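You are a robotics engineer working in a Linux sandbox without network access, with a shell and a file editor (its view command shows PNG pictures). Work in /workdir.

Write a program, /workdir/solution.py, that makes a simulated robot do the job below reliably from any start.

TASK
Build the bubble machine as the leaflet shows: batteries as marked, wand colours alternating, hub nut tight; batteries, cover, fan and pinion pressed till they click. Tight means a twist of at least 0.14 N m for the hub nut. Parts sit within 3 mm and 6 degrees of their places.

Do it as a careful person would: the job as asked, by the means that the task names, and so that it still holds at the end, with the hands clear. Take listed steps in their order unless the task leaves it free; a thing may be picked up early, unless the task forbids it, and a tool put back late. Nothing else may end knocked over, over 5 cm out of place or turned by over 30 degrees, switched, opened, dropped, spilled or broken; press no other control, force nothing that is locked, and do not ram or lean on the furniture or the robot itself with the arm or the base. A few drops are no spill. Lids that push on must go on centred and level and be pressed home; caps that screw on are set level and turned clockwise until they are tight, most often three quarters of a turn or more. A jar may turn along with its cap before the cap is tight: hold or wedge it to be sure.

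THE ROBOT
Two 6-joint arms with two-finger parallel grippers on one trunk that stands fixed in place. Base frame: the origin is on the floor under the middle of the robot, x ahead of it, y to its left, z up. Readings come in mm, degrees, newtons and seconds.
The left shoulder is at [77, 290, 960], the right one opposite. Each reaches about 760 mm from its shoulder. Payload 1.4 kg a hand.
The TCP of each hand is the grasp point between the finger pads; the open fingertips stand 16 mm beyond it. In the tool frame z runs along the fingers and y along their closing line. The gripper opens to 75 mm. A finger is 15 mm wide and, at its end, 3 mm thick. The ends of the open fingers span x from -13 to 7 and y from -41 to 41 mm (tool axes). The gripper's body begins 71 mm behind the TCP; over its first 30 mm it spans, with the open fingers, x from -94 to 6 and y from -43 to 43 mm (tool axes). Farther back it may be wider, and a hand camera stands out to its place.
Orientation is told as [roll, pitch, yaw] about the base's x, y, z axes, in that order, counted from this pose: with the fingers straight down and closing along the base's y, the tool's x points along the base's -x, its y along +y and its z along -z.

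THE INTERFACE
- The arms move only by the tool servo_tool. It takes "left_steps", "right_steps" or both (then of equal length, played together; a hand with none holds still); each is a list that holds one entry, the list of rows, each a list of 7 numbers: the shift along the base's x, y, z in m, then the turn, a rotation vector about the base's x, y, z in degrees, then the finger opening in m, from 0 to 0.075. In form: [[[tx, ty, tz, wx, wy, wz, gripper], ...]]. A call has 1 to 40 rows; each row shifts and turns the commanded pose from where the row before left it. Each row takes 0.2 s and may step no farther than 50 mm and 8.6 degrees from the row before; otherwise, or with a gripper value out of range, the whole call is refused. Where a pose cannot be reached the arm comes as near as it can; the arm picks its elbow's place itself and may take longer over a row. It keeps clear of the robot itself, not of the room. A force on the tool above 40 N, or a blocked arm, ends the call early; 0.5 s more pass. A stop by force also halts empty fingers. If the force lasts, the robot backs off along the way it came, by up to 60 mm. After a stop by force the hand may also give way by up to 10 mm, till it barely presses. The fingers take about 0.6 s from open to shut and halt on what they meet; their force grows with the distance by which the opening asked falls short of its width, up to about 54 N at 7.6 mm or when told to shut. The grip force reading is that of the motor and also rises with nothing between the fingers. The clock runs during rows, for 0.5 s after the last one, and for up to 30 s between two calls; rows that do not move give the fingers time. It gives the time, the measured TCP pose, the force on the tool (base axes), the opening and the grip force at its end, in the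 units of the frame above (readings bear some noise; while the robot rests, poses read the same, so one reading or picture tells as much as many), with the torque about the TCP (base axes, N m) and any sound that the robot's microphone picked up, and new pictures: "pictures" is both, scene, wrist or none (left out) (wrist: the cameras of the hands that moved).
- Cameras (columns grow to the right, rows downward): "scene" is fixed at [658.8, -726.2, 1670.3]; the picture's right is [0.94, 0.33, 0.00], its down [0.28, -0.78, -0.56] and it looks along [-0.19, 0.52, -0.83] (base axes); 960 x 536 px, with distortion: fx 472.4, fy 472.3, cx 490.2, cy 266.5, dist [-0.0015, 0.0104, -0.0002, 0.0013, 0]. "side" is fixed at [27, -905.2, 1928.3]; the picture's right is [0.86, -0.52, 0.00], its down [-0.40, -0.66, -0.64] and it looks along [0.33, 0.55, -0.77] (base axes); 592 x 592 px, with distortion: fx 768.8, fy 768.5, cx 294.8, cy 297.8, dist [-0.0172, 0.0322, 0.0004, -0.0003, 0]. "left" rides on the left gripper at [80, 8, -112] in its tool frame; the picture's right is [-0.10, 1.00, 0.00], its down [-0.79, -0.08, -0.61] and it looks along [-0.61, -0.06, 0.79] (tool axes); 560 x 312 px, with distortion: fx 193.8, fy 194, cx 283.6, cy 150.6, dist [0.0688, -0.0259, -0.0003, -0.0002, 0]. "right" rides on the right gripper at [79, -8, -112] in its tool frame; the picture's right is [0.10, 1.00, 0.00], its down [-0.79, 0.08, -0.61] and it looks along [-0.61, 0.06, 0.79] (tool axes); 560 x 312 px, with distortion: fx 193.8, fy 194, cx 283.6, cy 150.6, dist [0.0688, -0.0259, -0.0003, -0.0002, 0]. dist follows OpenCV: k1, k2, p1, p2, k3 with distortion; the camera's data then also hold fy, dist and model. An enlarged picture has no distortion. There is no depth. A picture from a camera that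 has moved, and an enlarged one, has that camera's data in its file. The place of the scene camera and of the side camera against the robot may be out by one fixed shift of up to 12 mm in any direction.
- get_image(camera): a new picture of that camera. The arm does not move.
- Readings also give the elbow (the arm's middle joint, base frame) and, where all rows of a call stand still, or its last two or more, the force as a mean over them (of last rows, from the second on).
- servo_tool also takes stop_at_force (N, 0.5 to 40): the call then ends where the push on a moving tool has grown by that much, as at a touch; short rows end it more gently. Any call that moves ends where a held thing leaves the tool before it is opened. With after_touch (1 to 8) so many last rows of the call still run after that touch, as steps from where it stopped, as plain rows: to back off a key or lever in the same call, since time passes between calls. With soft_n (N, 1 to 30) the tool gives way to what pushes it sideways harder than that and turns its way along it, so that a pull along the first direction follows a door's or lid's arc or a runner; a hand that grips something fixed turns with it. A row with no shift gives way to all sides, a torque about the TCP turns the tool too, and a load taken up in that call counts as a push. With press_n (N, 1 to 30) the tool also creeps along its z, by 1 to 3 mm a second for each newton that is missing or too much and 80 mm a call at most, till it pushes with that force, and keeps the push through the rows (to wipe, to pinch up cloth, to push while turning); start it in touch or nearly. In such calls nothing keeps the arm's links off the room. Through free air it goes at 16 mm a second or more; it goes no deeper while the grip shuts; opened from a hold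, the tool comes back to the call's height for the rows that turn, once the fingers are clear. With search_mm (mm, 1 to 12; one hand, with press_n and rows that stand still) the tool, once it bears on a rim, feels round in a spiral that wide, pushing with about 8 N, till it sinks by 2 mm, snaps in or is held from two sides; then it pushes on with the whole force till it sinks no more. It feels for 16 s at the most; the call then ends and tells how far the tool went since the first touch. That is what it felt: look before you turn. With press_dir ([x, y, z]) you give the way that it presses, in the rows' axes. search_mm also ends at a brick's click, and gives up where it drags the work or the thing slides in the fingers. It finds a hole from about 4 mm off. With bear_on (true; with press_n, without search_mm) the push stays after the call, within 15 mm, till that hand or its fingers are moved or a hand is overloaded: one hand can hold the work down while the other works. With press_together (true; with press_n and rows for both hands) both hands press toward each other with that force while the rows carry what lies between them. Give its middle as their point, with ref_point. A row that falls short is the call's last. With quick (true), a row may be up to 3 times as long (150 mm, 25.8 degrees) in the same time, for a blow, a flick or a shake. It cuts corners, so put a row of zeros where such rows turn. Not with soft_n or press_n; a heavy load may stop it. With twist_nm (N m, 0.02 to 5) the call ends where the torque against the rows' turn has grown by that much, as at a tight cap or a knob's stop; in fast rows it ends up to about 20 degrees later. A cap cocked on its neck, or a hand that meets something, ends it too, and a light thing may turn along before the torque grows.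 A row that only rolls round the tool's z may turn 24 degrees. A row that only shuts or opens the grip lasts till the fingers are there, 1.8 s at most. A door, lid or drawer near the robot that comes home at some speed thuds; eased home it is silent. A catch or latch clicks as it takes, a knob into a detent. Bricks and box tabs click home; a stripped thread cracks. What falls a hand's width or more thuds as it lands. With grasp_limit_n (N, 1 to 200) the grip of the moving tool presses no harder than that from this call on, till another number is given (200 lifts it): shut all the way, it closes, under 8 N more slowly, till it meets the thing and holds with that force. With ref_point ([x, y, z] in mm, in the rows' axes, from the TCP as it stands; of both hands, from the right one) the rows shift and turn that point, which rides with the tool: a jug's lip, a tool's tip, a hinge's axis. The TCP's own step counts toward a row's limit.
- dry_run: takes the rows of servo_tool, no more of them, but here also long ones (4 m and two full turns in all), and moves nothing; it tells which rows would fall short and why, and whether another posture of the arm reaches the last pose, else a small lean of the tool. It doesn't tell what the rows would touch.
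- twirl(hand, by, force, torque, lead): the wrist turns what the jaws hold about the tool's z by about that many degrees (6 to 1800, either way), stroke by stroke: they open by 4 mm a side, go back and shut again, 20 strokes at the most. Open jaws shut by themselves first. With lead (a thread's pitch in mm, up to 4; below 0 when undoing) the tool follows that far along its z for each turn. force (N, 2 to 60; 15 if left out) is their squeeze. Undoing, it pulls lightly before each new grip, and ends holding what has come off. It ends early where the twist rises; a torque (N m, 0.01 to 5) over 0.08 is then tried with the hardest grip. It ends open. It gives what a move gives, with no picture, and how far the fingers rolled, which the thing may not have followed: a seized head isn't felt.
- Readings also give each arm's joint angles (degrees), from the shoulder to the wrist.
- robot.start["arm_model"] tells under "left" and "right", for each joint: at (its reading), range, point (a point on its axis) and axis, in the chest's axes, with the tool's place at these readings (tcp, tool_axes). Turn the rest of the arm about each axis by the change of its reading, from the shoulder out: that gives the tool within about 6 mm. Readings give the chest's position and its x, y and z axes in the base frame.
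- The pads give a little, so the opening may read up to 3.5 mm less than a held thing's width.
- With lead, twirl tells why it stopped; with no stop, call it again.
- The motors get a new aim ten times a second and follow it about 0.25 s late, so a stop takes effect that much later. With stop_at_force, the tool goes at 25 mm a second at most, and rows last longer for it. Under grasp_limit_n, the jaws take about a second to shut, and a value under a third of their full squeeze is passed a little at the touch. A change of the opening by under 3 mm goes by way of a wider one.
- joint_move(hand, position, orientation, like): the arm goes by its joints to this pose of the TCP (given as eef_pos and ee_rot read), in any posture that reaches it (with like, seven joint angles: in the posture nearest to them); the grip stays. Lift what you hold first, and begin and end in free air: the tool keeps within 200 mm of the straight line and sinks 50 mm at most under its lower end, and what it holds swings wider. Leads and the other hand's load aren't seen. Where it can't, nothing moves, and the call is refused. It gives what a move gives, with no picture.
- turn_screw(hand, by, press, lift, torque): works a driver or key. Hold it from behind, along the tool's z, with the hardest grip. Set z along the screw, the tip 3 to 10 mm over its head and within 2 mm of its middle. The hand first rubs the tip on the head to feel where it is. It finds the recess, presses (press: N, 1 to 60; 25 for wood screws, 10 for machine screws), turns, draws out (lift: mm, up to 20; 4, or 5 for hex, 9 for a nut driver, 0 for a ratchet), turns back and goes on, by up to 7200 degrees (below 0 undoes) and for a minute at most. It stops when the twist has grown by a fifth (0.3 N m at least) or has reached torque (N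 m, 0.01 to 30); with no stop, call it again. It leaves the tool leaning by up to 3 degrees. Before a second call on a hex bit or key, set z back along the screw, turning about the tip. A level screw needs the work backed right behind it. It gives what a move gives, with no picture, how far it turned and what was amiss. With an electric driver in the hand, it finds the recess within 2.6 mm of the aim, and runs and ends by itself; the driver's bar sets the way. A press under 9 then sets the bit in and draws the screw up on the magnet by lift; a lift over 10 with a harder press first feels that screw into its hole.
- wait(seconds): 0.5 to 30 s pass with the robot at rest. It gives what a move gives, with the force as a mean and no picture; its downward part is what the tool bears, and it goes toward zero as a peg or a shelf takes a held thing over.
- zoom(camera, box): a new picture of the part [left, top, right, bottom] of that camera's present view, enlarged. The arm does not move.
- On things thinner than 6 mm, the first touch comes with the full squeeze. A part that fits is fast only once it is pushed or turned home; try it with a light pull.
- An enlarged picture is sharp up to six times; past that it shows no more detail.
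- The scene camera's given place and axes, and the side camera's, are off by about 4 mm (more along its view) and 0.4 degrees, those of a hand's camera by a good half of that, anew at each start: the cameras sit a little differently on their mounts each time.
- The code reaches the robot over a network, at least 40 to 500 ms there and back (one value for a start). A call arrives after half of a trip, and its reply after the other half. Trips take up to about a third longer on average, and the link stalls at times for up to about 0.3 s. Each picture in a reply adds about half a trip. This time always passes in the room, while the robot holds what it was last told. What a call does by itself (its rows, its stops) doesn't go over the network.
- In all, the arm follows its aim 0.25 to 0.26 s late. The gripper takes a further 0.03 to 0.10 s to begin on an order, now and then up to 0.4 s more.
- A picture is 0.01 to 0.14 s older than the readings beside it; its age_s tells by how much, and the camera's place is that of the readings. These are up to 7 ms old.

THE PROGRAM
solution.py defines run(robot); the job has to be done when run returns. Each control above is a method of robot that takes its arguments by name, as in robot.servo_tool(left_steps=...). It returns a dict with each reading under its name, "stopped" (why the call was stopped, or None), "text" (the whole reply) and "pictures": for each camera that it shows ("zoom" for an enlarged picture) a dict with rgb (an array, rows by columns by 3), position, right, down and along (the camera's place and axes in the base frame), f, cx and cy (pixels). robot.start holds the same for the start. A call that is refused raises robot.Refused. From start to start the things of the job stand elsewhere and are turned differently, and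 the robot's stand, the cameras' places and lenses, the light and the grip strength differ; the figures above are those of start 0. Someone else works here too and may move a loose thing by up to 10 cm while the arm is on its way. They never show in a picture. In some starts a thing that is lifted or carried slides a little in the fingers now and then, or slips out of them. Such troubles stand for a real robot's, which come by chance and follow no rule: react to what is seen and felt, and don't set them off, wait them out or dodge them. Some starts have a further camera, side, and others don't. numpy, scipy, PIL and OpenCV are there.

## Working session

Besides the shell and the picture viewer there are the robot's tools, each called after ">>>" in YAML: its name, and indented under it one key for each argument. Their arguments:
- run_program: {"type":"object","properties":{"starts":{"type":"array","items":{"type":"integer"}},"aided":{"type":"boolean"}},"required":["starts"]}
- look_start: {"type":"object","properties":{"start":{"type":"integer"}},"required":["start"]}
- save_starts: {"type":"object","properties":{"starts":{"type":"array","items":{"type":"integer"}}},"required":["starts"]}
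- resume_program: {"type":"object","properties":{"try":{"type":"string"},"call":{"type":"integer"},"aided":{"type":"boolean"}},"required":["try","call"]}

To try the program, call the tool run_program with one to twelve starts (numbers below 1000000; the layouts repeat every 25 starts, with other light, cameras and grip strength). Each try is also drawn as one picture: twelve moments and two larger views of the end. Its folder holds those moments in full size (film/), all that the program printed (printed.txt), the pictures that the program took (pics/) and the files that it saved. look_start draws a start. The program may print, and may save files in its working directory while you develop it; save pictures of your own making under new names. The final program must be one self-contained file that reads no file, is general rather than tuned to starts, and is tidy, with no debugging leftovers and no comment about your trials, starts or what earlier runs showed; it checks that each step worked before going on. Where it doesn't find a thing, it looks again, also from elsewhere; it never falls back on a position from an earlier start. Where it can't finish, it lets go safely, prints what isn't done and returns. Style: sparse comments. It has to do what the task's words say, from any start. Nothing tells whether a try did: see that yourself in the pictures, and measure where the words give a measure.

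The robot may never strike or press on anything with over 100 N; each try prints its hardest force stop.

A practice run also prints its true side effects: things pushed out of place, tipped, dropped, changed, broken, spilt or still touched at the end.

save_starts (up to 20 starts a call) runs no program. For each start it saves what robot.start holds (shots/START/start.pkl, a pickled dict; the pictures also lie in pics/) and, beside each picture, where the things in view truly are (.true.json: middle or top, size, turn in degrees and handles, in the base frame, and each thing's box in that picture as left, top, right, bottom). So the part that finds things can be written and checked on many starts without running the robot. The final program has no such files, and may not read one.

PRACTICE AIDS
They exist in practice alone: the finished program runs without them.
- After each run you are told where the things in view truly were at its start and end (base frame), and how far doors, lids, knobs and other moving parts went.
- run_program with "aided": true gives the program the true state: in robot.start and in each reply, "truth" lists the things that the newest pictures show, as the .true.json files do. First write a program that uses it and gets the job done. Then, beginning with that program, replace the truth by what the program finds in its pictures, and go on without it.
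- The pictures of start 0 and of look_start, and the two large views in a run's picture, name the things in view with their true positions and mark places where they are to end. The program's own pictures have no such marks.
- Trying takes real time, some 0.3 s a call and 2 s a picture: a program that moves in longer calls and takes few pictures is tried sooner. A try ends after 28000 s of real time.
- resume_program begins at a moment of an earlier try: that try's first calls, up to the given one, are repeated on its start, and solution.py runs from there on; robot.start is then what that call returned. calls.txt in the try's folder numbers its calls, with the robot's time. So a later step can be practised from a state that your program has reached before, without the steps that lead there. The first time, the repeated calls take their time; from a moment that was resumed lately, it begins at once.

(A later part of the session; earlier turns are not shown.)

```bash
cd /workdir && cat src/i_build.py
```

```text
# ---------------------------------------------------------------- building

# Steps down in mm with forces in N, tried in turn where a part sticks.
EFFORTS = ((2.5, 0), (4.5, 0), (2, 3), (1, 6), (0, 10), (0, 15), (0, 20), (0, 25))
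# Where a part is set down, outward and to the left of its place; under a push the soft wrist slides it outward.
TOUCHDOWNS = ((-1.2, 0), (-2.6, 0), (-0.3, 0), (-1.8, 0), (-1.5, 1), (-1.5, -1), (-3.8, 0), (0.8, 0), (-1, 0.6), (-2, -0.6))
FINE = (1.0, 0.6, 0.35, 0.25)


class Builder(Bench):
    area = hint = None
    offered = clicked = False
    dragged = ()

    def prepare(self):
        self.survey()
        if not self.fitted:
            raise Setback("the base is not to be seen")
        base = self.fitted[0]
        for arm in self.arms[::-1]:
            for _ in range(3):
                self.travel(arm, arm.facing(base.middle, heading(base.middle - SHOULDER[arm.hand]), 10, 330))
                known = arm.find_fingers() and self.calibrate(arm)
                log("flaws", None, known, arm.flaws, gap(arm.told_mount, arm.mount))  #D
                self.park(arm)
                if (self.check_base() or 0) < 6 and known:
                    break
            else:
                raise Setback(f"the {arm.hand} hand's camera does not find the base")
        self.area = cv2.convexHull(np.float32([thing.middle[:2] for thing in self.things]))[:, 0]
        return True

    def around(self, thing, distance):
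        return [each for each in self.things if norm(each.middle - thing.middle) < distance + each.kind.radius]

    def besides(self, thing):
        return [each for each in self.things if each is not thing]

    def measure(self, arm, thing, doubt):
        """Corrects a loose thing's pose by a close look."""
        kind = thing.kind
        view = arm.look(carry(thing.T, kind.points), 3 + 2 * doubt)
        others = [each.body for each in self.around(thing, 130) if each is not thing]
        if len(outline(view, [thing.body], others)[0]) < 60:
            log("HIDDEN")  #D
            return
        frame = shift(*thing.middle)
        spin = 4 * (len(kind.yaws(thing.T, 30)) > 1)
        fit = Fit([view], [thing.body], frame, [doubt, doubt, min(doubt, 2.5), 0.4, 0.4, spin], others)
        scale = view.scale(thing.middle)
        fit.search(2 * doubt * scale, keep=2, cell=max(scale / 2, 1))
        if kind.teeth:
            fit = Fit([view], [(kind.detail, fit.placed()[0][1])], fit.placed()[0][1], [1, 1, 1, 0.4, 0.4, 20], others)
            fit.search(scale, spins(kind.phases), 3, widths=(0.5, 0.3, 0.2))
        elif kind.detail is not kind.shape:
            fit.bodies = [(kind.detail, thing.T)]
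            fit.refine((0.5, 0.3))
        log("measure", fit, kind.name)  #D
        if fit.score < 0.3:
            self.loose.remove(thing)
            self.ghosts.append(thing)
            raise Setback("it is not where it was")
        seen = fit.placed()[0][1]
        change = gap(thing.T @ shift(*kind.middle), seen @ shift(*kind.middle))
        thing.T = moved(thing.T @ shift(*kind.middle), change * (1, 1, 0, 0, 0, 1)) @ shift(*-kind.middle)
        arm.assume(thing.T @ inv(seen) @ arm.pose())
        view.T = arm.pose() @ arm.mount
        if turn_right_way(view, thing):
            raise Setback("it lies the other way round")

    def pick(self, thing, move):
        """Grips a thing; gives the pose that it is to be brought to."""
        arm, kind, grip = move.arm, thing.kind, move.grip
        planned, before, stretched = thing.T, self.around(thing, 90), move.stretched
        top = carry(thing.T, kind.points)[:, 2].max() - carry(move.take, TIP)[:, 2].min()
        self.travel(arm, shift(z=top + 22) @ move.take, False, 75.0)
        view = arm.look()
        self.locate(arm, [view], self.around(thing, 200), 4)
        self.review(view)
        if set(self.around(thing, 90)) != set(before):
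            raise Setback("something has been moved")
        arm.opening = min(grip.width + 2 * grip.room, 75)
        for height, doubt in ((top + 6, 4), (3, 2), (0, 1), (0, 1)):
            self.measure(arm, thing, doubt)
            take = kind.nearest(thing.T, planned) @ inv(planned) @ move.take
            if arm.solve(take)[2] < STRETCHED - 7 and not stretched:
                raise Setback("it lies farther off than it seemed")
            for k in range(1 if height else 6):
                miss = carry(take, PAD) - carry(arm.pose(), PAD)
                log("pick miss", None, miss, arm.force)  #D
                if norm(miss) < 1.2 + 0.15 * k:
                    break
                arm.go(shift(z=height) @ take, pace=9, rest=1)
            if height == k == 0:
                break
        if norm(carry(take, PAD) - carry(arm.pose(), PAD)) > 4:
            raise Setback("the hand does not get to it")
        hold = inv(arm.pose()) @ thing.T
        arm.grip(0, grasp_limit_n=30)
        log("gripped", None, arm.width, grip.width, arm.force)  #D
        self.loose.remove(thing)
        if abs(arm.width - grip.width + 1) > 2.5:
            raise Setback("the grip missed")
        ideal = inv(take) @ thing.T
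        off = gap(shift(*PAD), hold @ inv(ideal) @ shift(*PAD))
        arm.load = Thing(kind, moved(shift(*PAD), off * (1, 0, 1, 0, 1, 0)) @ shift(*-PAD) @ ideal)
        return move.give @ ideal

    def drag(self, thing, moves):
        """Pulls a thing nearer with a fingertip if these moves hardly reach it; tells whether it did."""
        if moves and not moves[0].stretched:
            return False
        way = plan_drag(thing, self.arms, self.besides(thing), sum(norm(place - thing.middle) < 12 for place in self.dragged))
        if not way and not moves:
            self.loose.remove(thing)
            raise Setback("it is out of reach")
        if way:
            self.dragged += (thing.middle,)
            self.pull(thing, *way)
        return bool(way)

    def pull(self, thing, arm, T, end):
        log("DRAG", None, thing.kind.name, arm.solve(T), gap(T, end), carry(inv(thing.T) @ T, TIP.mean(0)))  #D
        planned, tip = thing.T, TIP.mean(0)
        self.travel(arm, tool(thing.middle + 60 * UP, heading(thing.middle - SHOULDER[arm.hand]), 45), opening=75.0)
        self.measure(arm, thing, 5)
        T, end = thing.T @ inv(planned) @ np.array([T, end])
        self.travel(arm, shift(z=14) @ T, opening=0.0)
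        arm.go(shift(z=-2) @ T, tip, 4)
        arm.push(tip, 5, [arm.q])
        log("touch", None, gap(T, arm.pose()), arm.force)  #D
        self.loose.remove(thing)
        arm.push(tip, 5, arm.line(arm.pose(), moved(arm.pose(), gap(T, end)), 4))
        log("pulled", None, gap(end, arm.pose()), arm.force)  #D
        arm.go(shift(z=20) @ arm.pose(), pace=5)

    def gauge_load(self, arm, views, doubt):
        """Measures the part's place in the hand, where it may have slid."""
        frame = arm.pose() @ shift(*PAD)
        fit = Fit(views, [(arm.load.kind.detail, arm.held().T)], frame, [doubt, 0.3, doubt, 0.7, 2 * doubt, 0.7],
                  [thing.body for thing in self.fitted])
        fit.refine(FINE)
        if fit.score < 0.75 * arm.load.score:
            slid = Fit(views, fit.bodies, frame, [7, 0.3, 7, 0.7, 10, 0.7], fit.blockers)
            starts = [np.r_[depth * arm.mount[:3, 2] * (1, 0, 1), 0, tilt, 0] for depth in (-6, 0, 6) for tilt in range(-21, 22, 7)]
            scale = views[0].scale(pos(frame))
            slid.search(10 * scale, starts, 4, max(scale / 2, 1), (3, 2, 1.3, 0.8, 0.5, 0.35, 0.25))
            log("slid?", slid)  #D
            if slid.score > max(1.25 * fit.score, 0.38) and arm.between_pads(Thing(arm.load.kind, slid.placed()[0][1])):
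                fit = slid
        log("in hand", fit, arm.load.kind.name)  #D
        arm.load.T, arm.load.score = inv(arm.pose()) @ fit.placed()[0][1], fit.score

    def sight(self, arm, points, watcher, doubt):
        """Close views of these points, with the hands' places measured over the machine."""
        views = [arm.look(points, 12)]
        if doubt > 1 or self.wheel:
            views.append(arm.look())
        fit = self.locate_over_machine(arm, views[::-1], doubt)
        if doubt > 1:
            if fit.score < 0.25:
                raise Setback("the machine is not where it was")
            T = arm.pose()
            arm.learn(T, 4 * inv(fit.information))
            arm.assume(T)
        views = views[:1]
        if watcher:
            view = watcher.look(points, 25)
            arm.mask_hand(view)
            if self.locate(watcher, [view], self.fitted, doubt).score > 0.3:
                views.append(view)
        return views

    def aim(self, arm, parent, place, watcher, doubt):
        """Measures the held part and what it goes on; gives its seat."""
        points = np.vstack([carry(T, arm.load.kind.points) for T in (arm.held().T, parent.T @ place)])
        views = self.sight(arm, points, watcher, doubt)
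        self.gauge_load(arm, views, doubt)
        if parent.kind is BASE:
            return parent.T @ place
        play = np.array([0.6, 0.6, 0, 0, 0, 1.5 * bool(parent.kind.period)])
        fit = Fit(views, [parent.body], parent.T, play / 2, [each.body for each in self.besides(parent) + [arm.held()]])
        fit.refine(FINE)
        log("parent", fit)  #D
        return parent.T @ motion(np.clip(fit.d, -play, play)) @ place

    def lower(self, arm, goal, aside=None):
        """Lowers the part step by step onto the table or, touching down aside, into its seat; gives its height."""
        kind, point, T = arm.load.kind, pos(arm.load.T), goal @ inv(arm.load.T)
        seating, outward = aside is not None, rz(arm.q[0])[:3, 0]
        off, level = pos(arm.held().T) - pos(goal), 0
        for _ in range(40):
            inside = off[2] < min(kind.entry - 4, 8 if kind.clicks else np.inf)
            step, force = EFFORTS[level]
            if force > seating * (6 if not inside or off @ outward > 1.8 else 25 if kind.clicks else 10):
                break
            step = 7 if seating and inside and not force else step
            target = shift(*max(off[2] - step, -3) * UP + (aside if seating and not inside else 0)) @ T
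            try:
                if force:
                    arm.push(point, force, [arm.solve(target)])
                else:
                    arm.go(target, point, 4)
            except Setback:
                if not arm.load:
                    raise
                break
            before, off = off, pos(arm.held().T) - pos(goal)
            log("press" if force else "lower", None, force, gap(goal, arm.held().T), arm.force)  #D
            if force == 25 or ("snap" in arm.heard if seating and kind.clicks else off[2] < 1.2 and force > 5):
                break
            if off[2] < 1.2 and seating:
                level = max(level + 1, 3)
            elif before[2] - off[2] < max(0.8, step / 5) or force and off[2] < 8:
                level = max(level + 1, 2 * (seating and inside))
            elif before[2] - off[2] > 3 or not force:
                level = 0
        arm.relax()
        return off[2]

    def insert(self, arm, parent, place):
        """Brings the held part to its place on the parent and keeps hold of it; gives the arm that watches."""
        kind = arm.load.kind
        self.travel(arm, shift(z=kind.entry + 20) @ parent.T @ place @ inv(arm.load.T), land=False)
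        self.follow_base(arm)
        self.gauge_load(arm, [arm.look(carry(arm.held().T, kind.points), 12)], 2)
        place = inv(parent.T) @ best_pose(arm, [parent.T @ place], self.things, True)
        self.travel(arm, shift(z=kind.entry + 10) @ parent.T @ place @ inv(arm.load.T))
        watcher = self.watch(arm, arm.held())
        arm.heard, self.offered = "", True
        for attempt, touchdown in enumerate(TOUCHDOWNS):
            goal = self.aim(arm, parent, place, watcher, 1 if attempt else 3)
            log("aim", None, gap(goal, arm.held().T), arm.force)  #D
            if kind.clicks and attempt > 1 and arm.held().T[2, 3] < goal[2, 3] + 3:
                self.release(arm, arm.held())
                raise Impasse("it is stuck and has not clicked")
            aside = carry(rz(arm.q[0]), (*touchdown, 0))
            arm.go(shift(*aside + (kind.entry + 5) * UP) @ goal @ inv(arm.load.T), pos(arm.load.T), 4, 1)
            if attempt == 0:
                goal = self.aim(arm, parent, place, None, 0.7)
            height = self.lower(arm, goal, aside)
            self.clicked = "snap" in arm.heard
            if kind.clicks and self.clicked:
                return watcher
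            if height < 3 and not kind.clicks:
                goal = self.aim(arm, parent, place, watcher, 1)
                log("seated", None, gap(goal, arm.held().T), arm.force)  #D
                if arm.held().T[2, 3] - goal[2, 3] < min(3, kind.entry / 2):
                    return watcher
            log("PECK", None, kind.name)  #D
            arm.go(shift(z=kind.entry + 8) @ goal @ inv(arm.load.T), pos(arm.load.T), 4, 1)
        raise Setback("it does not go in")

    def release(self, arm, thing):
        """Lets a thing go and lifts the fingers clear of it."""
        arm.load, self.hint = None, thing.middle
        arm.grip(arm.width + next((wider for wider in (14, 9) if clearance(
            carry(arm.pose(), hand_points(arm.width + wider)), self.besides(thing)).min() > 2.5), 5))
        top = carry(thing.T, thing.kind.points)[:, 2].max() - carry(arm.pose(), TIP)[:, 2].min()
        arm.go(shift(z=max(top, 0) + 8) @ arm.pose(), pace=6)
        return thing

    def confirm(self, arm, watcher, thing, place, sides, leeway=1.0):
        """Looks, if need be from further sides, whether a part sits in its place; if so it joins the machine."""
        kind, stray = thing.kind, None
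        for side in sides:
            if side is not None:
                yaw = heading(thing.middle - SHOULDER[arm.hand]) + side * np.sign(SHOULDER[arm.hand][1])
                self.travel(arm, arm.facing(thing.middle, yaw, 18, 200), opening=75.0)
                watcher = self.watch(arm, thing)
            try:
                views = self.sight(arm, carry(thing.T, kind.points), watcher, 1 if side is None else 3)
            except Setback:
                continue
            seat = kind.nearest(thing.parent.T @ place, thing.T)
            level, free = (Fit(views, [(kind.detail, seat)], seat, sigma, [each.body for each in self.fitted])
                           for sigma in ([1, 1, 0, 0, 0, 3 + max(kind.phases)], [4, 4, 4, 6, 6, 20]))
            level.best_of(spins(kind.phases), (1.5, *FINE))
            free.best_of([level.d + (0, 0, z, 0, 0, 0) for z in (0, 4, 8)], (2.5, 1.5, *FINE))
            log("free", free)  #D
            log("RESULT", level, kind.name, level.d + free.d * (0, 0, 1, 1, 1, 0))  #D
            best = level if level.score > 0.75 * free.score else free
            placed = best.score > 0.25 and norm(best.d[:3]) < 2.5 * leeway and norm(best.d[3:5]) < 4.5 * leeway
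            if placed and (self.clicked or not kind.clicks):
                thing.T = seat @ rz(level.d[5] * (len(kind.phases) > 1))
                self.fitted.append(thing)
                return True
            if free.score > 0.35:
                stray = Thing(kind, free.placed()[0][1])
        if stray:
            self.loose.append(stray)
        return False

    def put_down(self, arm, poses):
        kind = arm.load.kind
        goal = best_pose(arm, poses, self.things)
        self.travel(arm, shift(z=25) @ goal @ inv(arm.load.T), land=False)
        self.locate(arm, [arm.look()], self.around(arm.held(), 200), 4)
        self.gauge_load(arm, [arm.look(carry(arm.held().T, kind.points), 12)], 2)
        arm.go(shift(z=8) @ goal @ inv(arm.load.T))
        self.lower(arm, goal)
        thing = self.release(arm, arm.held())
        thing.T = shift(*(pos(thing.T) - pos(goal))[:2]) @ goal
        self.loose.append(thing)

    def lay_aside(self, arm):
        """Puts the held part on the table, upright or else as it sits in the fingers."""
        kind = arm.load.kind
        try:
            self.put_down(arm, resting_poses(arm.held(), self.things, self.area))
        except Setback:
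            if not arm.load:
                raise
            poses = [tool((*place, 0), heading(place - SHOULDER[arm.hand][:2]), lean) @ arm.load.T
                     for place in free_places(self.area, self.things, kind.radius) for lean in (0, 15, 30)]
            self.put_down(arm, [shift(z=TABLE + 3 - carry(T, kind.points)[:, 2].min()) @ T for T in poses])
            self.loose.pop()

    def stroke(self, arm, nut, hold):
        """The headings, clockwise, through which an arm can turn the nut in this hold."""
        lean = heading((nut.T @ hold)[:3, 1]) - 90
        yaws = heading(nut.middle - SHOULDER[arm.hand]) - lean + np.arange(80, -81, -4)
        tools = nut.T @ rz(yaws) @ hold
        good = (arm.spare(tools) > 6) & (arm.solve(tools)[:, 2] > KINK + 22)
        runs = np.split(np.arange(len(yaws)), np.flatnonzero(np.diff(good)) + 1)
        return yaws[max(runs, key=lambda run: good[run].sum())] if good.any() else yaws[:0]

    def tighten(self, arm, nut):
        """Turns the gripped nut clockwise through one stroke; tells whether it became tight."""
        hold = inv(nut.T) @ arm.pose()
        point, yaws = pos(inv(hold)), self.stroke(arm, nut, hold)
        if len(yaws) == 0:
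            raise Setback("the hand cannot turn it")
        end = nut.T @ rz(yaws[-1])

        def left():
            return wrap(yaw_of(arm.pose() @ inv(hold)) - yaw_of(end) - 90) + 90

        for _ in range(12):
            if left() > 4:
                try:
                    path = [arm.solve(end @ rz(yaw) @ hold) for yaw in np.linspace(left(), 0, int(left() / 4) + 2)[1:]]
                    arm.push(point, 6, path, twist_nm=0.15)
                except Setback as why:
                    if "torque" not in str(why):
                        raise
            yaw, twists = left(), [0.0]
            for step in range(1, 14):
                arm.push(point, 9, [arm.solve(end @ rz(yaw - 1 - step) @ hold)])
                twists.append(arm.moment[2] - np.cross(arm.pose()[:3, :3] @ point / 1000, arm.force)[2])
                log("creep", None, float(yaw), step, twists[-1], arm.width)  #D
                if min(twists[-2:]) > TIGHT + 0.09:
                    return True
                if step > 1 and max(twists[-2:]) < 0.1:
                    break
            if yaw < 15:
                break
        return False

    def centre_on(self, arm, nut, doubt):
        if self.locate(arm, [arm.look(carry(nut.T, NUT.points), 12)], [nut], doubt).score < 0.25:
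            raise Setback("it is not where it was")

    def screw(self, place):
        """Runs the nut down its thread, stroke by stroke, till it is tight at the thread's end."""
        nut = self.fitted[-1]
        arm, grip = max(itertools.product(self.arms, NUT.grips), key=lambda way: len(self.stroke(way[0], nut, way[1].tool))
                        - 9 * way[1].cost - 6 * abs(way[1].tool[2, 0] + 0.3))
        if len(self.stroke(arm, nut, grip.tool)) < 5:
            raise Impasse("no hand can turn it")
        hold = rz(self.stroke(arm, nut, grip.tool)[0]) @ grip.tool
        self.park(self.other(arm))
        self.travel(arm, shift(z=28) @ nut.T @ hold, opening=grip.width + 12)
        self.follow_base(arm)
        self.centre_on(arm, nut, 4)
        arm.go(shift(z=3) @ nut.T @ hold, pace=6, rest=1)
        for _ in range(60):
            self.centre_on(arm, nut, 2)
            for k in range(5):
                arm.go(nut.T @ hold, rest=1)
                if norm(carry(nut.T @ hold, PAD) - carry(arm.pose(), PAD)) < 1 + 0.2 * k:
                    break
            arm.grip(0, grasp_limit_n=40)
            log("STROKE", None, arm.width, len(self.stroke(arm, nut, grip.tool)))  #D
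            if abs(arm.width - grip.width + 1) > 4:
                raise Setback("the grip missed")
            self.centre_on(arm, nut, 1)
            tight = self.tighten(arm, nut)
            arm.relax()
            if tight:
                break
            arm.grip(grip.width + 12)
            back = wrap(heading((nut.T @ hold)[:3, 1]) - heading(arm.pose()[:3, 1]) - 90) + 90
            arm.follow([arm.solve(nut.T @ shift(z=2) @ rz(-yaw) @ hold) for yaw in np.linspace(back, 0, 24)], rest=1)
        else:
            raise Impasse("it does not get tight")
        self.release(arm, nut)
        self.fitted.remove(nut)
        try:
            return self.confirm(arm, None, nut, place @ shift(z=-THREAD_LENGTH), (0, 30))
        finally:
            self.fitted = [each for each in self.fitted if each is not nut] + [nut]

    def recover(self):
        """Sets down what a hand still holds and frees the fingers."""
        for arm in self.arms:
            if arm.load:
                self.lay_aside(arm)
            if arm.opening == 0:
                arm.relax()
                arm.grip(arm.width + 8)

    def hemmed_in(self):
        """The parts that will be out of reach by their turn, since the growing machine stands in the way."""
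        machine, rest, found = self.fitted[:1], list(self.loose), []
        for kind, parent, place in STEPS:
            seat = next(each.T for each in machine if each.kind is parent) @ place
            moves, thing = self.choose(rest, kind, seat, machine)
            if thing:
                rest.remove(thing)
                x, y, _ = carry(inv(machine[0].T), thing.middle)
                if x > 60 and -170 < y < 240 and (not moves or moves[0].stretched or moves[0].cost > 20):
                    found.append(thing)
            machine.append(Thing(kind, seat))
        return found

    def choose(self, loose, kind, seat, machine):
        """Of the loose things of a kind, the one that is easiest to bring to a seat, and the moves for it."""
        plans = [(plan(thing, seat, self.arms, machine + [each for each in loose if each is not thing], self.area), thing)
                 for thing in loose if thing.kind is kind]
        return min(plans, key=lambda each: each[0][-1].cost if each[0] else np.inf, default=([], None))

    def find(self, kind):
        self.seek(kind, self.hint)
        if all(each.kind is not kind for each in self.loose):
            raise Impasse("it is not to be found")

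    def fetch(self, kind):
        """Brings the farthest part of a kind round to the front; tells whether it is there."""
        self.find(kind)
        thing = max((each for each in self.loose if each.kind is kind), key=lambda each: each.middle[0])
        self.hint = thing.middle
        moves = plan_fetch(thing, self.arms, self.besides(thing), self.area)
        log("FETCH", None, kind.name, moves and moves[0].cost)  #D
        if self.drag(thing, moves):
            return False
        self.put_down(moves[0].arm, [self.pick(thing, moves[0])])
        return True

    def fit_part(self, kind, parent_kind, place):
        """Makes the next move with a part; tells whether the part is in its place after it."""
        parent = next(thing for thing in self.fitted if thing.kind is parent_kind)
        part = Thing(kind, parent.T @ place, parent=parent)
        leeway = 2 if kind is NUT else 1  # a nut that has caught the thread must not be pulled off
        if self.offered and kind in self.missing():
            if self.confirm(self.nearer_arm(part.middle), None, part, place, (0, 30), leeway):
                return True
        self.find(kind)
        moves, thing = self.choose(self.loose, kind, parent.T @ place, self.fitted)
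        log("PLAN", None, kind.name, [(m.arm.hand, m.grip.width, round(m.cost, 1), m.arm.solve(m.take).round(), m.arm.solve(m.give).round()) for m in moves])  #D
        self.hint, self.offered, self.clicked = thing.middle, False, False
        if self.drag(thing, moves):
            return False
        arm, goal = moves[0].arm, self.pick(thing, moves[0])
        if len(moves) > 1:
            self.put_down(arm, [goal])
            return False
        watcher = self.insert(arm, parent, inv(parent.T) @ kind.nearest(parent.T @ place, goal))
        part.T = self.release(arm, arm.held()).T
        if not self.confirm(arm, watcher, part, place, (None, 0, 30), leeway):
            raise Setback("it does not sit right")
        return True

    def persist(self, action, *details):
        """Repeats an action till it is done, clearing up after each setback."""
        self.hint, self.offered, trouble = None, False, None
        for _ in range(14):
            try:
                if trouble:
                    self.recover()
                    self.check_base()
                trouble = None
                if action(*details):
                    return
            except Setback as why:
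                log("SETBACK", None, why)  #D
                trouble, self.hint = why, self.hint if why.place is None else why.place
        raise Impasse(trouble or "it could not be brought there")

    def withdraw(self):
        """Lets go of everything and takes both hands clear."""
        for arm in self.arms * 2:
            with contextlib.suppress(Setback, self.robot.Refused):
                self.recover()
                self.park(arm)


def run(robot):
    builder, job = Builder(robot), "finding the base"
    try:
        builder.persist(builder.prepare)
        for thing in builder.hemmed_in():
            checkpoint(builder)  #D
            with contextlib.suppress(Impasse):
                builder.persist(builder.fetch, thing.kind)
        for kind, parent, place in STEPS:
            checkpoint(builder)  #D
            job = "fitting the " + kind.name
            builder.persist(builder.fit_part, kind, parent, place)
        job = "tightening the hub nut"
        checkpoint(builder)  #D
        builder.persist(builder.screw, place)
        print("The bubble machine is built.")
    except (Impasse, robot.Refused) as why:
        print(f"Not done: {job} and all that follows ({why}).")
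    builder.withdraw()
```

```bash
cd /workdir && cat src/h_bench.py src/z_dev.py
```

```text
# ---------------------------------------------------------------- the work bench

SURE = 0.25
ELBOW_ROOM = 170.0
PARKS = ({"left": ((220, 480, 990), 40), "right": ((220, -480, 990), -40)},
         {"left": ((230, 240, 1000), -15), "right": ((190, -130, 1000), 50)})


class Bench:
    """Keeps track of what stands where, and brings the arms from place to place."""

    def __init__(self, robot):
        self.robot = robot
        self.arms = []
        self.arms += [Arm(robot, hand, self.arms) for hand in HANDS]
        self.cameras = {name: View(picture) for name, picture in robot.start["pictures"].items() if name not in HANDS}
        self.registered = set()
        self.fitted, self.loose, self.ghosts = [], [], []

    @property
    def things(self):
        return self.fitted + self.loose

    @property
    def wheel(self):
        """The hub and its wands, which turn freely on the post."""
        return [each for each in self.fitted if each.kind in (HUB, PINK, YELLOW)]

    def other(self, arm):
        return self.arms[arm is self.arms[0]]

    def nearer_arm(self, point):
        return min(self.arms, key=lambda arm: norm(point - SHOULDER[arm.hand]))

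    def apart(self, arm, path):
        """How near an arm comes to the other one along these joint angles."""
        there = self.other(arm).bones().reshape(-1, 1, 3)
        return min(norm(arm.bones(q).reshape(-1, 3) - there, axis=2).min() for q in path)

    def room(self, arm, T, opening=0.0):
        """The gap that the hand and its load keep from the table and from all on it."""
        points = hand_points(max(arm.width, opening))[::3]
        if arm.load:
            points = np.vstack([points, carry(arm.load.T, arm.load.kind.points)])
        points = carry(T, points)
        return min(clearance(points, self.things).min(), points[:, 2].min() - TABLE - 42)

    def travel(self, arm, goal, land=True, opening=None, right_of_way=True):
        """Up, across and, to land, down. The fingers take a new opening once they are up."""
        opening = arm.opening if opening is None else opening
        start = arm.pose()
        for height in np.arange(min(start[2, 3], goal[2, 3], 985), 1000, 15):
            over = [shift(z=max(height - T[2, 3], 0)) @ T for T in (start, arm.nudge @ goal)]
            ends = [arm.solve(arm.within_reach(T)) for T in over]
            across = list(np.linspace(*ends, int(abs(ends[1] - ends[0]).max() / 2.5) + 2))
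            if all(self.room(arm, arm.pose(q), opening) > 16 for q in across):
                break
        across = [arm.solve(arm.within_reach(arm.pose(q))) for q in across]
        legs = [[arm.q] + arm.line(start, over[0], 8), across, across[-1:] + arm.line(over[1], arm.nudge @ goal, 8)]
        if right_of_way and self.apart(arm, sum(legs, [])) < min(ELBOW_ROOM, self.apart(arm, [arm.q]) - 3):
            self.park(self.other(arm), right_of_way=False)
        up, across, down = (arm.glide(leg) if abs(leg[-1] - leg[0]).max() > 0.05 else [] for leg in legs)
        if up and opening != arm.opening:
            arm.follow(up)
            up = []
        if norm(pos(goal) - pos(start)) > 100:
            arm.nudge = np.eye(4)
        arm.opening = opening
        arm.follow(up + across + down * land, rest=2)

    def park(self, arm, parks=PARKS[0], right_of_way=True):
        goal = tool(*parks[arm.hand])
        if norm(pos(goal) - pos(arm.pose())) > 30:
            self.travel(arm, goal, right_of_way=right_of_way)

    def locate(self, arm, views, things, doubt):
        """Measures where a hand is among these things and puts its views right; doubt is about how many mm it is off."""
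        things = things or self.fitted
        blockers = [each.held().body for each in self.arms if each.load] + [each.body for each in self.wheel if each not in things]
        scale = views[0].f[0] / np.mean([norm(thing.middle - pos(views[0].T)) for thing in things])
        best = None
        for doubt, heights in ((doubt, [0]), (9, [-10, 0, 10])):
            fit = Fit(views, [thing.body for thing in things], shift(*pos(arm.pose())), np.repeat((doubt, doubt / 5), 3), blockers)
            if doubt > 1:
                fit.search(2.5 * doubt * scale, [np.r_[0, 0, z, 0, 0, 0] for z in heights], 1 + len(heights),
                           max(scale / 1.5, 1), (doubt / 3, 1.2, 0.8, 0.5, 0.35))
            else:
                fit.refine((1.0, 0.6, 0.35))
            log("locate", fit, arm.hand, doubt)  #D
            if best is None or fit.score > max(0.3, 1.25 * best.score):
                best = fit
            if best.score > 0.38:
                break
        if best.score > 0.25:
            arm.assume(inv(best.change()) @ arm.pose())
            for view in views:
                view.T = inv(best.change()) @ view.T
        return best

    def locate_over_machine(self, arm, views, doubt):
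        """Measures a hand's place by the machine, and how far its wheel has turned."""
        wheel = self.wheel
        still = [each for each in self.fitted if each not in wheel]
        fit = self.locate(arm, views, still, doubt)
        if not wheel or fit.score < 0.25:
            return fit
        blockers = [each.held().body for each in self.arms if each.load] + [each.body for each in still]
        turned = Fit(views, [each.body for each in wheel], wheel[0].T, [0.7, 0.7, 0.3, 0, 0, 15], blockers)
        turned.best_of(spins(range(-24, 25, 6)), (2, 1, 0.5))
        log("wheel", turned)  #D
        if turned.score > 0.25:
            self.displace(wheel[0], turned.change(turned.d * (0, 0, 0, 0, 0, 1)))
        return max(fit, self.locate(arm, views, self.fitted, 1), key=lambda each: each.score)

    def displace(self, thing, change):
        """Moves a part of the machine with all that stands on it."""
        thing.T = change @ thing.T
        for each in self.fitted:
            if each.parent is thing:
                self.displace(each, change)

    def base_shift(self, view):
        """How a view shows the machine to have been shifted, and about how far; None if it does not show it."""
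        base = self.fitted[0]
        scale = view.scale(base.middle)
        blockers = [arm.held().body for arm in self.arms if arm.load]
        for reach, yaws in ((12, [0]), (115, range(-42, 43, 6))):
            sigma = [reach, reach, view.doubt, view.doubt / 5, view.doubt / 5, reach / 4]
            fit = Fit([view], [thing.body for thing in self.fitted], shift(*base.middle), sigma, blockers)
            fit.search(reach * scale, spins(yaws), 2 + len(yaws) // 5, max(1.5 * scale, 1),
                       (3, 2, 1.3, 0.8, 0.5))
            log("base", fit)  #D
            if fit.score > 0.33 and fit.count > 120:
                return fit.change(fit.d * (1, 1, 0, 0, 0, 1)), norm(fit.d[[0, 1, 5]] * (1, 1, 3))
        return None

    def check_base(self):
        """Notes where the fixed cameras show the machine; tells how far it has been shifted, or None if it is hidden."""
        for camera in sorted(self.registered):
            box = self.cameras[camera].box(carry(self.fitted[0].T, BASE.points), 80)
            seen = self.base_shift(self.overlook(camera, box))
            if seen:
                if seen[1] > 3:
                    log("BASE MOVED", None, seen[1])  #D
                    self.displace(self.fitted[0], seen[0])
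                return seen[1]
        return None

    def follow_base(self, arm):
        """Makes sure that the machine stands where a hand above it expects it."""
        seen = self.base_shift(arm.look())
        if (not seen or seen[1] > 6) and self.check_base() is None:
            seen = self.base_shift(arm.look())
            if not seen:
                raise Setback("the machine is not where it was")
            if seen[1] > 9:
                log("BASE MOVED by hand", None, seen[1])  #D
                self.displace(self.fitted[0], seen[0])

    def calibrate(self, arm):
        """Learns an arm's flaws by looking at the base from several sides."""
        arm.forget()
        base = self.fitted[0]
        radial = heading(base.middle - SHOULDER[arm.hand])
        side = np.sign(SHOULDER[arm.hand][1])
        good = 0
        for yaw, lean, distance in ((0, 10, 290), (35, 15, 240), (-30, 10, 240), (0, 30, 260), (15, 0, 260), (-15, 20, 250)):
            self.travel(arm, arm.facing(base.middle, radial + side * yaw, lean, distance + 40 * (good == 0)))
            view = arm.look()
            fit = Fit([view], [base.body], shift(*pos(arm.pose())), [20, 20, 15, 5, 5, 5])
            turns = itertools.product((-4, 0, 4), repeat=3) if good < 2 else [(0, 0, 0)]
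            fit.search(45 if good < 2 else 15, [np.r_[0, 0, 0, w] for w in turns], 5, widths=(4, 3, 2, 1.3, 0.8, 0.5))
            log("calibrate", fit, arm.hand)  #D
            if fit.score < 0.3:
                continue
            arm.assume(inv(fit.change()) @ arm.pose())
            view.T = inv(fit.change()) @ view.T
            fit = self.locate(arm, [view, arm.look(base.middle[None], 70)], [base], 5)
            if fit.score > 0.35:
                arm.learn(arm.pose(), 4 * inv(fit.information))
                good += 1
            if good == 4:
                break
        return good > 2

    def watch(self, worker, thing):
        """Brings the other hand's camera to where it sees a thing from the side; None if there is no such place."""
        arm = self.other(worker)
        sight = unit(pos(worker.pose() @ worker.mount) - thing.middle)
        points = carry(thing.T, thing.kind.points[::4])

        def cost(T):
            q, eye = arm.solve(T), pos(T @ arm.mount)
            ahead = unit(carry(inv(T @ arm.mount), thing.middle))
            if arm.spare(T) < 6 or abs(ahead[0]) > 0.17 or ahead[2] < 0.95 or self.apart(arm, [q]) < ELBOW_ROOM + 10:
                return np.inf
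            return 2 * (unit(eye - thing.middle) @ sight) ** 2 + norm(eye - thing.middle) / 300 + 2 * hidden(points, eye, self.fitted).mean()

        poses = [arm.facing(thing.middle, *how) for how in itertools.product(range(-120, 121, 15), (8, 22), (290, 340, 400))]
        costs = [cost(T) for T in poses]
        now = cost(arm.pose())
        for k in np.argsort(costs):
            if costs[k] + 0.4 >= now:
                break
            if self.room(arm, poses[k]) > 20 and self.apart(arm, np.linspace(arm.q, arm.solve(poses[k]), 12)[1:]) > ELBOW_ROOM:
                self.travel(arm, poses[k])
                return arm
        return arm if now < np.inf else None

    def overlook(self, camera, box):
        view = View(self.robot.zoom(camera=camera, box=box)["pictures"]["zoom"])
        view.T, view.doubt = self.cameras[camera].T, 0.0
        for arm in self.arms:
            arm.mask_arm(view)
        return view

    def register(self, camera):
        """Finds the base in a fixed camera's picture, and by it the camera's true place."""
        wide = View(self.robot.get_image(camera=camera)["pictures"][camera])
        for arm in self.arms:
            arm.mask_arm(wide)
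        for guess in self.fitted[:1] or spot(wide, [BASE])[:3]:
            base = Thing(BASE, shift(z=TABLE + DECK - guess.T[2, 3]) @ upright(guess.T))
            view = self.overlook(camera, wide.box(carry(base.T, BASE.points), 30))
            fit = Fit([view], [base.body], view.T, [8, 8, 12, 0.6, 0.6, 0.6]).search(
                35 * view.scale(base.middle), cell=2.0, widths=(3, 2, 1.3, 0.8, 0.5, 0.35))
            log("register", fit, camera)  #D
            if fit.score > 0.3:
                self.cameras[camera].T = inv(fit.change()) @ view.T
                self.registered.add(camera)
                self.fitted = self.fitted or [base]
                return

    def missing(self):
        """The kinds of which fewer have been found than the kit has."""
        found = collections.Counter(thing.kind for thing in self.things if thing.score > SURE)
        return list(collections.Counter(step[0] for step in STEPS) - found)

    def credible(self, thing):
        """Whether a find is not one that close looks have twice shown to be false."""
        return sum(each.kind is thing.kind and norm(each.middle - thing.middle) < 8 and each.T[:3, 2] @ thing.T[:3, 2] > 0.9
                   for each in self.ghosts) < 2

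    def review(self, view, toppled=False):
        """Forgets the things that a view shows to be gone, and adds those that were missing."""
        shares = colour_shares(view.rgb)
        for thing in list(self.loose):
            if in_view(view, thing, self.things) > 0.9 and view.scale(thing.middle) > 0.75:
                inside = silhouette(view, thing)
                if sum(shares[name][inside] for name in thing.kind.colours).mean() < 0.15 < 0.6 < shares["table"][inside].mean():
                    log("gone", None, thing.kind.name)  #D
                    self.loose.remove(thing)
        sure = [thing for thing in self.things if thing.score > SURE]
        found = [thing for thing in spot(view, self.missing(), sure, toppled) if thing.score > 0.16 and self.credible(thing)]
        wanted = collections.Counter(step[0] for step in STEPS) - collections.Counter(each.kind for each in self.fitted)
        things = [each for each in self.loose if each in sure] + distinct([each for each in self.loose if each not in sure] + found)
        self.loose = [each for kind, n in wanted.items() for each in [thing for thing in things if thing.kind is kind][:n]]

    def scan(self, camera, toppled):
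        """Looks over the table through a fixed camera, tile by tile."""
        wide = self.cameras[camera]
        grid = np.array(list(itertools.product(range(220, 821, 30), range(-750, 751, 30), [TABLE])))
        grid = grid[np.min([norm((grid - SHOULDER[hand])[:, :2], axis=1) for hand in HANDS], 0) < 790]
        grid = grid[wide.shows(wide.project(grid), 12)]
        grid = grid[norm(grid - self.fitted[0].middle, axis=1).argsort()]
        pixels = wide.project(grid)
        size = wide.size * min(wide.scale(grid[0]) / 1.3, 0.9)
        covers = (abs(pixels[:, None] - pixels) < size / 2 - 35 * wide.scale(grid)[:, None]).all(2)
        left = np.linspace(1, 0.1, len(grid)) ** 2
        while (covers @ left).any() and self.missing():
            best = (covers @ left).argmax()
            left[covers[best]] = 0
            corner = np.clip(pixels[best] - size / 2, 0, wide.size - size)
            self.review(self.overlook(camera, [int(n) for n in np.r_[corner, corner + size]]), toppled=toppled)

    def peek(self, point):
        """Looks at a place from near by."""
        arm = self.nearer_arm(point)
        way = point - SHOULDER[arm.hand]
        self.travel(arm, arm.facing(point, heading(way), np.interp(norm(way[:2]), (380, 680), (0, 32)), 250, 0.25), opening=75.0)
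        view = arm.look()
        self.locate(arm, [view], [each for each in self.things if norm(each.middle - point) < 250], 4)
        self.review(arm.look(point[None], 70), toppled=True)
        self.review(view, toppled=True)

    def hunt(self, kind, point, arm):
        """Looks for a part that has fallen onto the machine or against other things."""
        self.park(self.other(arm))
        self.travel(arm, arm.facing(point, heading(point - SHOULDER[arm.hand]), 8, 270, 0.25), opening=75.0)
        views = [arm.look(), arm.look(point[None], 90)]
        self.locate_over_machine(arm, views, 4)
        self.park(arm)
        for camera in sorted(self.registered):
            view = self.overlook(camera, self.cameras[camera].box(point[None], 120))
            fit = Fit([view], [thing.body for thing in self.fitted], shift(*point), [3, 3, 0, 0, 0, 1]).refine()
            view.T = inv(fit.change()) @ view.T
            views.append(view)
        self.loose = [each for each in self.loose if each.score > SURE]
        self.loose += [each for each in rummage(views[1:], kind, point, self.things) if each.score > 0.3 and self.credible(each)][:1]

    def survey(self, toppled=False):
        """Looks for the base and for all parts that are missing, with the arms out of the way."""
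        for parks in PARKS:
            for arm in self.arms:
                self.park(arm, parks)
            for camera in self.cameras:
                if camera not in self.registered and (not self.fitted or self.check_base() is not None):
                    self.register(camera)
            seen = self.fitted and self.check_base() is not None
            for camera in sorted(self.registered):
                self.scan(camera, toppled)
            if seen and not self.missing():
                return

    def seek(self, kind, hint=None):
        """Looks for a part: where it was last, from above, on the machine, then all over the table from near by."""
        def lacking():
            return kind in self.missing()

        if hint is not None and lacking():
            self.peek(np.r_[hint[:2], TABLE + 10])
        if lacking():
            self.survey(True)
        if hint is not None and lacking():
            self.hunt(kind, np.r_[hint[:2], TABLE + 35], self.nearer_arm(hint))
        for arm, y in zip(self.arms, (90, -30)):
            if lacking():
                self.hunt(kind, carry(self.fitted[0].T, (0, y, 15)), arm)
        places = [*carry(self.fitted[0].T, [(-90, 30, 0), (0, -130, 0), (100, 30, 0), (0, 190, 0)]),
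                  *itertools.product((350, 580), (-560, -320, 240, 480), [TABLE])]
        for place in places:
            if lacking():
                self.peek(np.array(place, float))


# ---- dev only
import pickle, time, traceback, sys, base64, zlib
np.set_printoptions(precision=2, suppress=True, linewidth=200)
DEV = dict(n=0, t=0.0, fits=[], calls=[], out=None, states={}, b=None)
SHAPE_NAMES = {id(FINGERS): ("fingers", 0)}
for _k in KINDS + [BASE]:
    SHAPE_NAMES[id(_k.detail)] = (_k.name, 1)
    SHAPE_NAMES[id(_k.shape)] = (_k.name, 0)


def log(tag, fit=None, *words):
    line = f"[{DEV['n']} {DEV['t']:.0f}s] {tag} " + " ".join(f"{w:.2f}" if isinstance(w, float) else str(w) for w in words)
    if fit is not None:
        line += f" #{len(DEV['fits'])} score {fit.score:.2f} n{fit.count} d{fit.d} sd{np.sqrt(np.diag(inv(fit.information)))}"
        DEV["fits"].append(dict(tag=tag, n=DEV["n"], views=[(v.id, v.T.copy(), cv2.imencode(".png", v.blind)[1]) for v in fit.views],
                                bodies=[(SHAPE_NAMES[id(s)], T) for s, T in fit.bodies],
                                blockers=[(SHAPE_NAMES[id(s)], T) for s, T in fit.blockers],
                                frame=fit.frame, prior=fit.prior, d=fit.d, score=fit.score))
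    if DEV["out"]:
        DEV["out"].write(line + "\n")
        DEV["out"].flush()


_view_init = View.__init__


def _view(self, picture):
    _view_init(self, picture)
    self.id = picture.get("id")


View.__init__ = _view


class Spy:
    def __init__(self, robot):
        self.robot, self.start, self.Refused = robot, robot.start, robot.Refused
        if "STATE" in globals():
            DEV["n"] = FIRST
            self.start = dict(self.wait(seconds=0.5))
            self.start["pictures"] = {c: self.get_image(camera=c)["pictures"][c] for c in [*HANDS, *pickle.loads(STATE)["cams"]]}

    def __getattr__(self, name):
        def call(**k):
            r = getattr(self.robot, name)(**k)
            DEV["n"] += 1
            DEV["t"] = r.get("t", DEV["t"])
            for c, p in (r.get("pictures") or {}).items():
                p["id"] = DEV["n"]
            DEV["calls"].append((DEV["n"], name, k, {a: b for a, b in r.items() if a != "pictures"}))
            odd = [l for l in r["text"].split("\n") if not l.startswith(("t:", "left_", "right_", "chest", "left joints", "right joints"))]
            if odd and name not in ("zoom", "get_image"):
                log("SAID", None, " | ".join(odd))
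            return r
        return call


def snapshot(b):
    pack = lambda t: t and (t.kind.name, t.T, t.score)
    return pickle.dumps(dict(
        fitted=[pack(t) for t in b.fitted], loose=[pack(t) for t in b.loose], cams={c: v.T for c, v in b.cameras.items()},
        rest={k: v for k, v in b.__dict__.items() if k in ("registered", "area")},
        arms=[{**{k: v for k, v in a.__dict__.items() if k not in ("robot", "both")}, "load": pack(a.load)} for a in b.arms]))


def checkpoint(b):
    DEV["states"][DEV["n"]] = snapshot(b)


def restore(b, data):
    s = pickle.loads(data)
    kinds = {k.name: k for k in KINDS + [BASE]}
    unpack = lambda t: t and Thing(kinds[t[0]], t[1], t[2])
    b.fitted, b.loose = [unpack(t) for t in s["fitted"]], [unpack(t) for t in s["loose"]]
    for c, T in s["cams"].items():
        b.cameras[c].T = T
    b.__dict__.update(s["rest"])
    for t in b.fitted[1:]:
        t.parent = next(f for f in b.fitted if f.kind is next(s[1] for s in STEPS if s[0] is t.kind))
    for a, d in zip(b.arms, s["arms"]):
        a.__dict__.update({**d, "load": unpack(d["load"])})


_run = globals().get("run")


def run(robot):
    DEV["out"] = open("log.txt", "w")
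    t0 = time.time()
    try:
        globals().get("experiment", _run)(Spy(robot))
    except Exception:
        print(traceback.format_exc()[-200:])
        log(traceback.format_exc())
    finally:
        print(f"calls {DEV['n']} sim {DEV['t']:.0f} wall {time.time() - t0:.0f} cpu {time.process_time():.0f}")
        pickle.dump({k: DEV[k] for k in ("fits", "calls", "states")}, open("log.pkl", "wb"))
```

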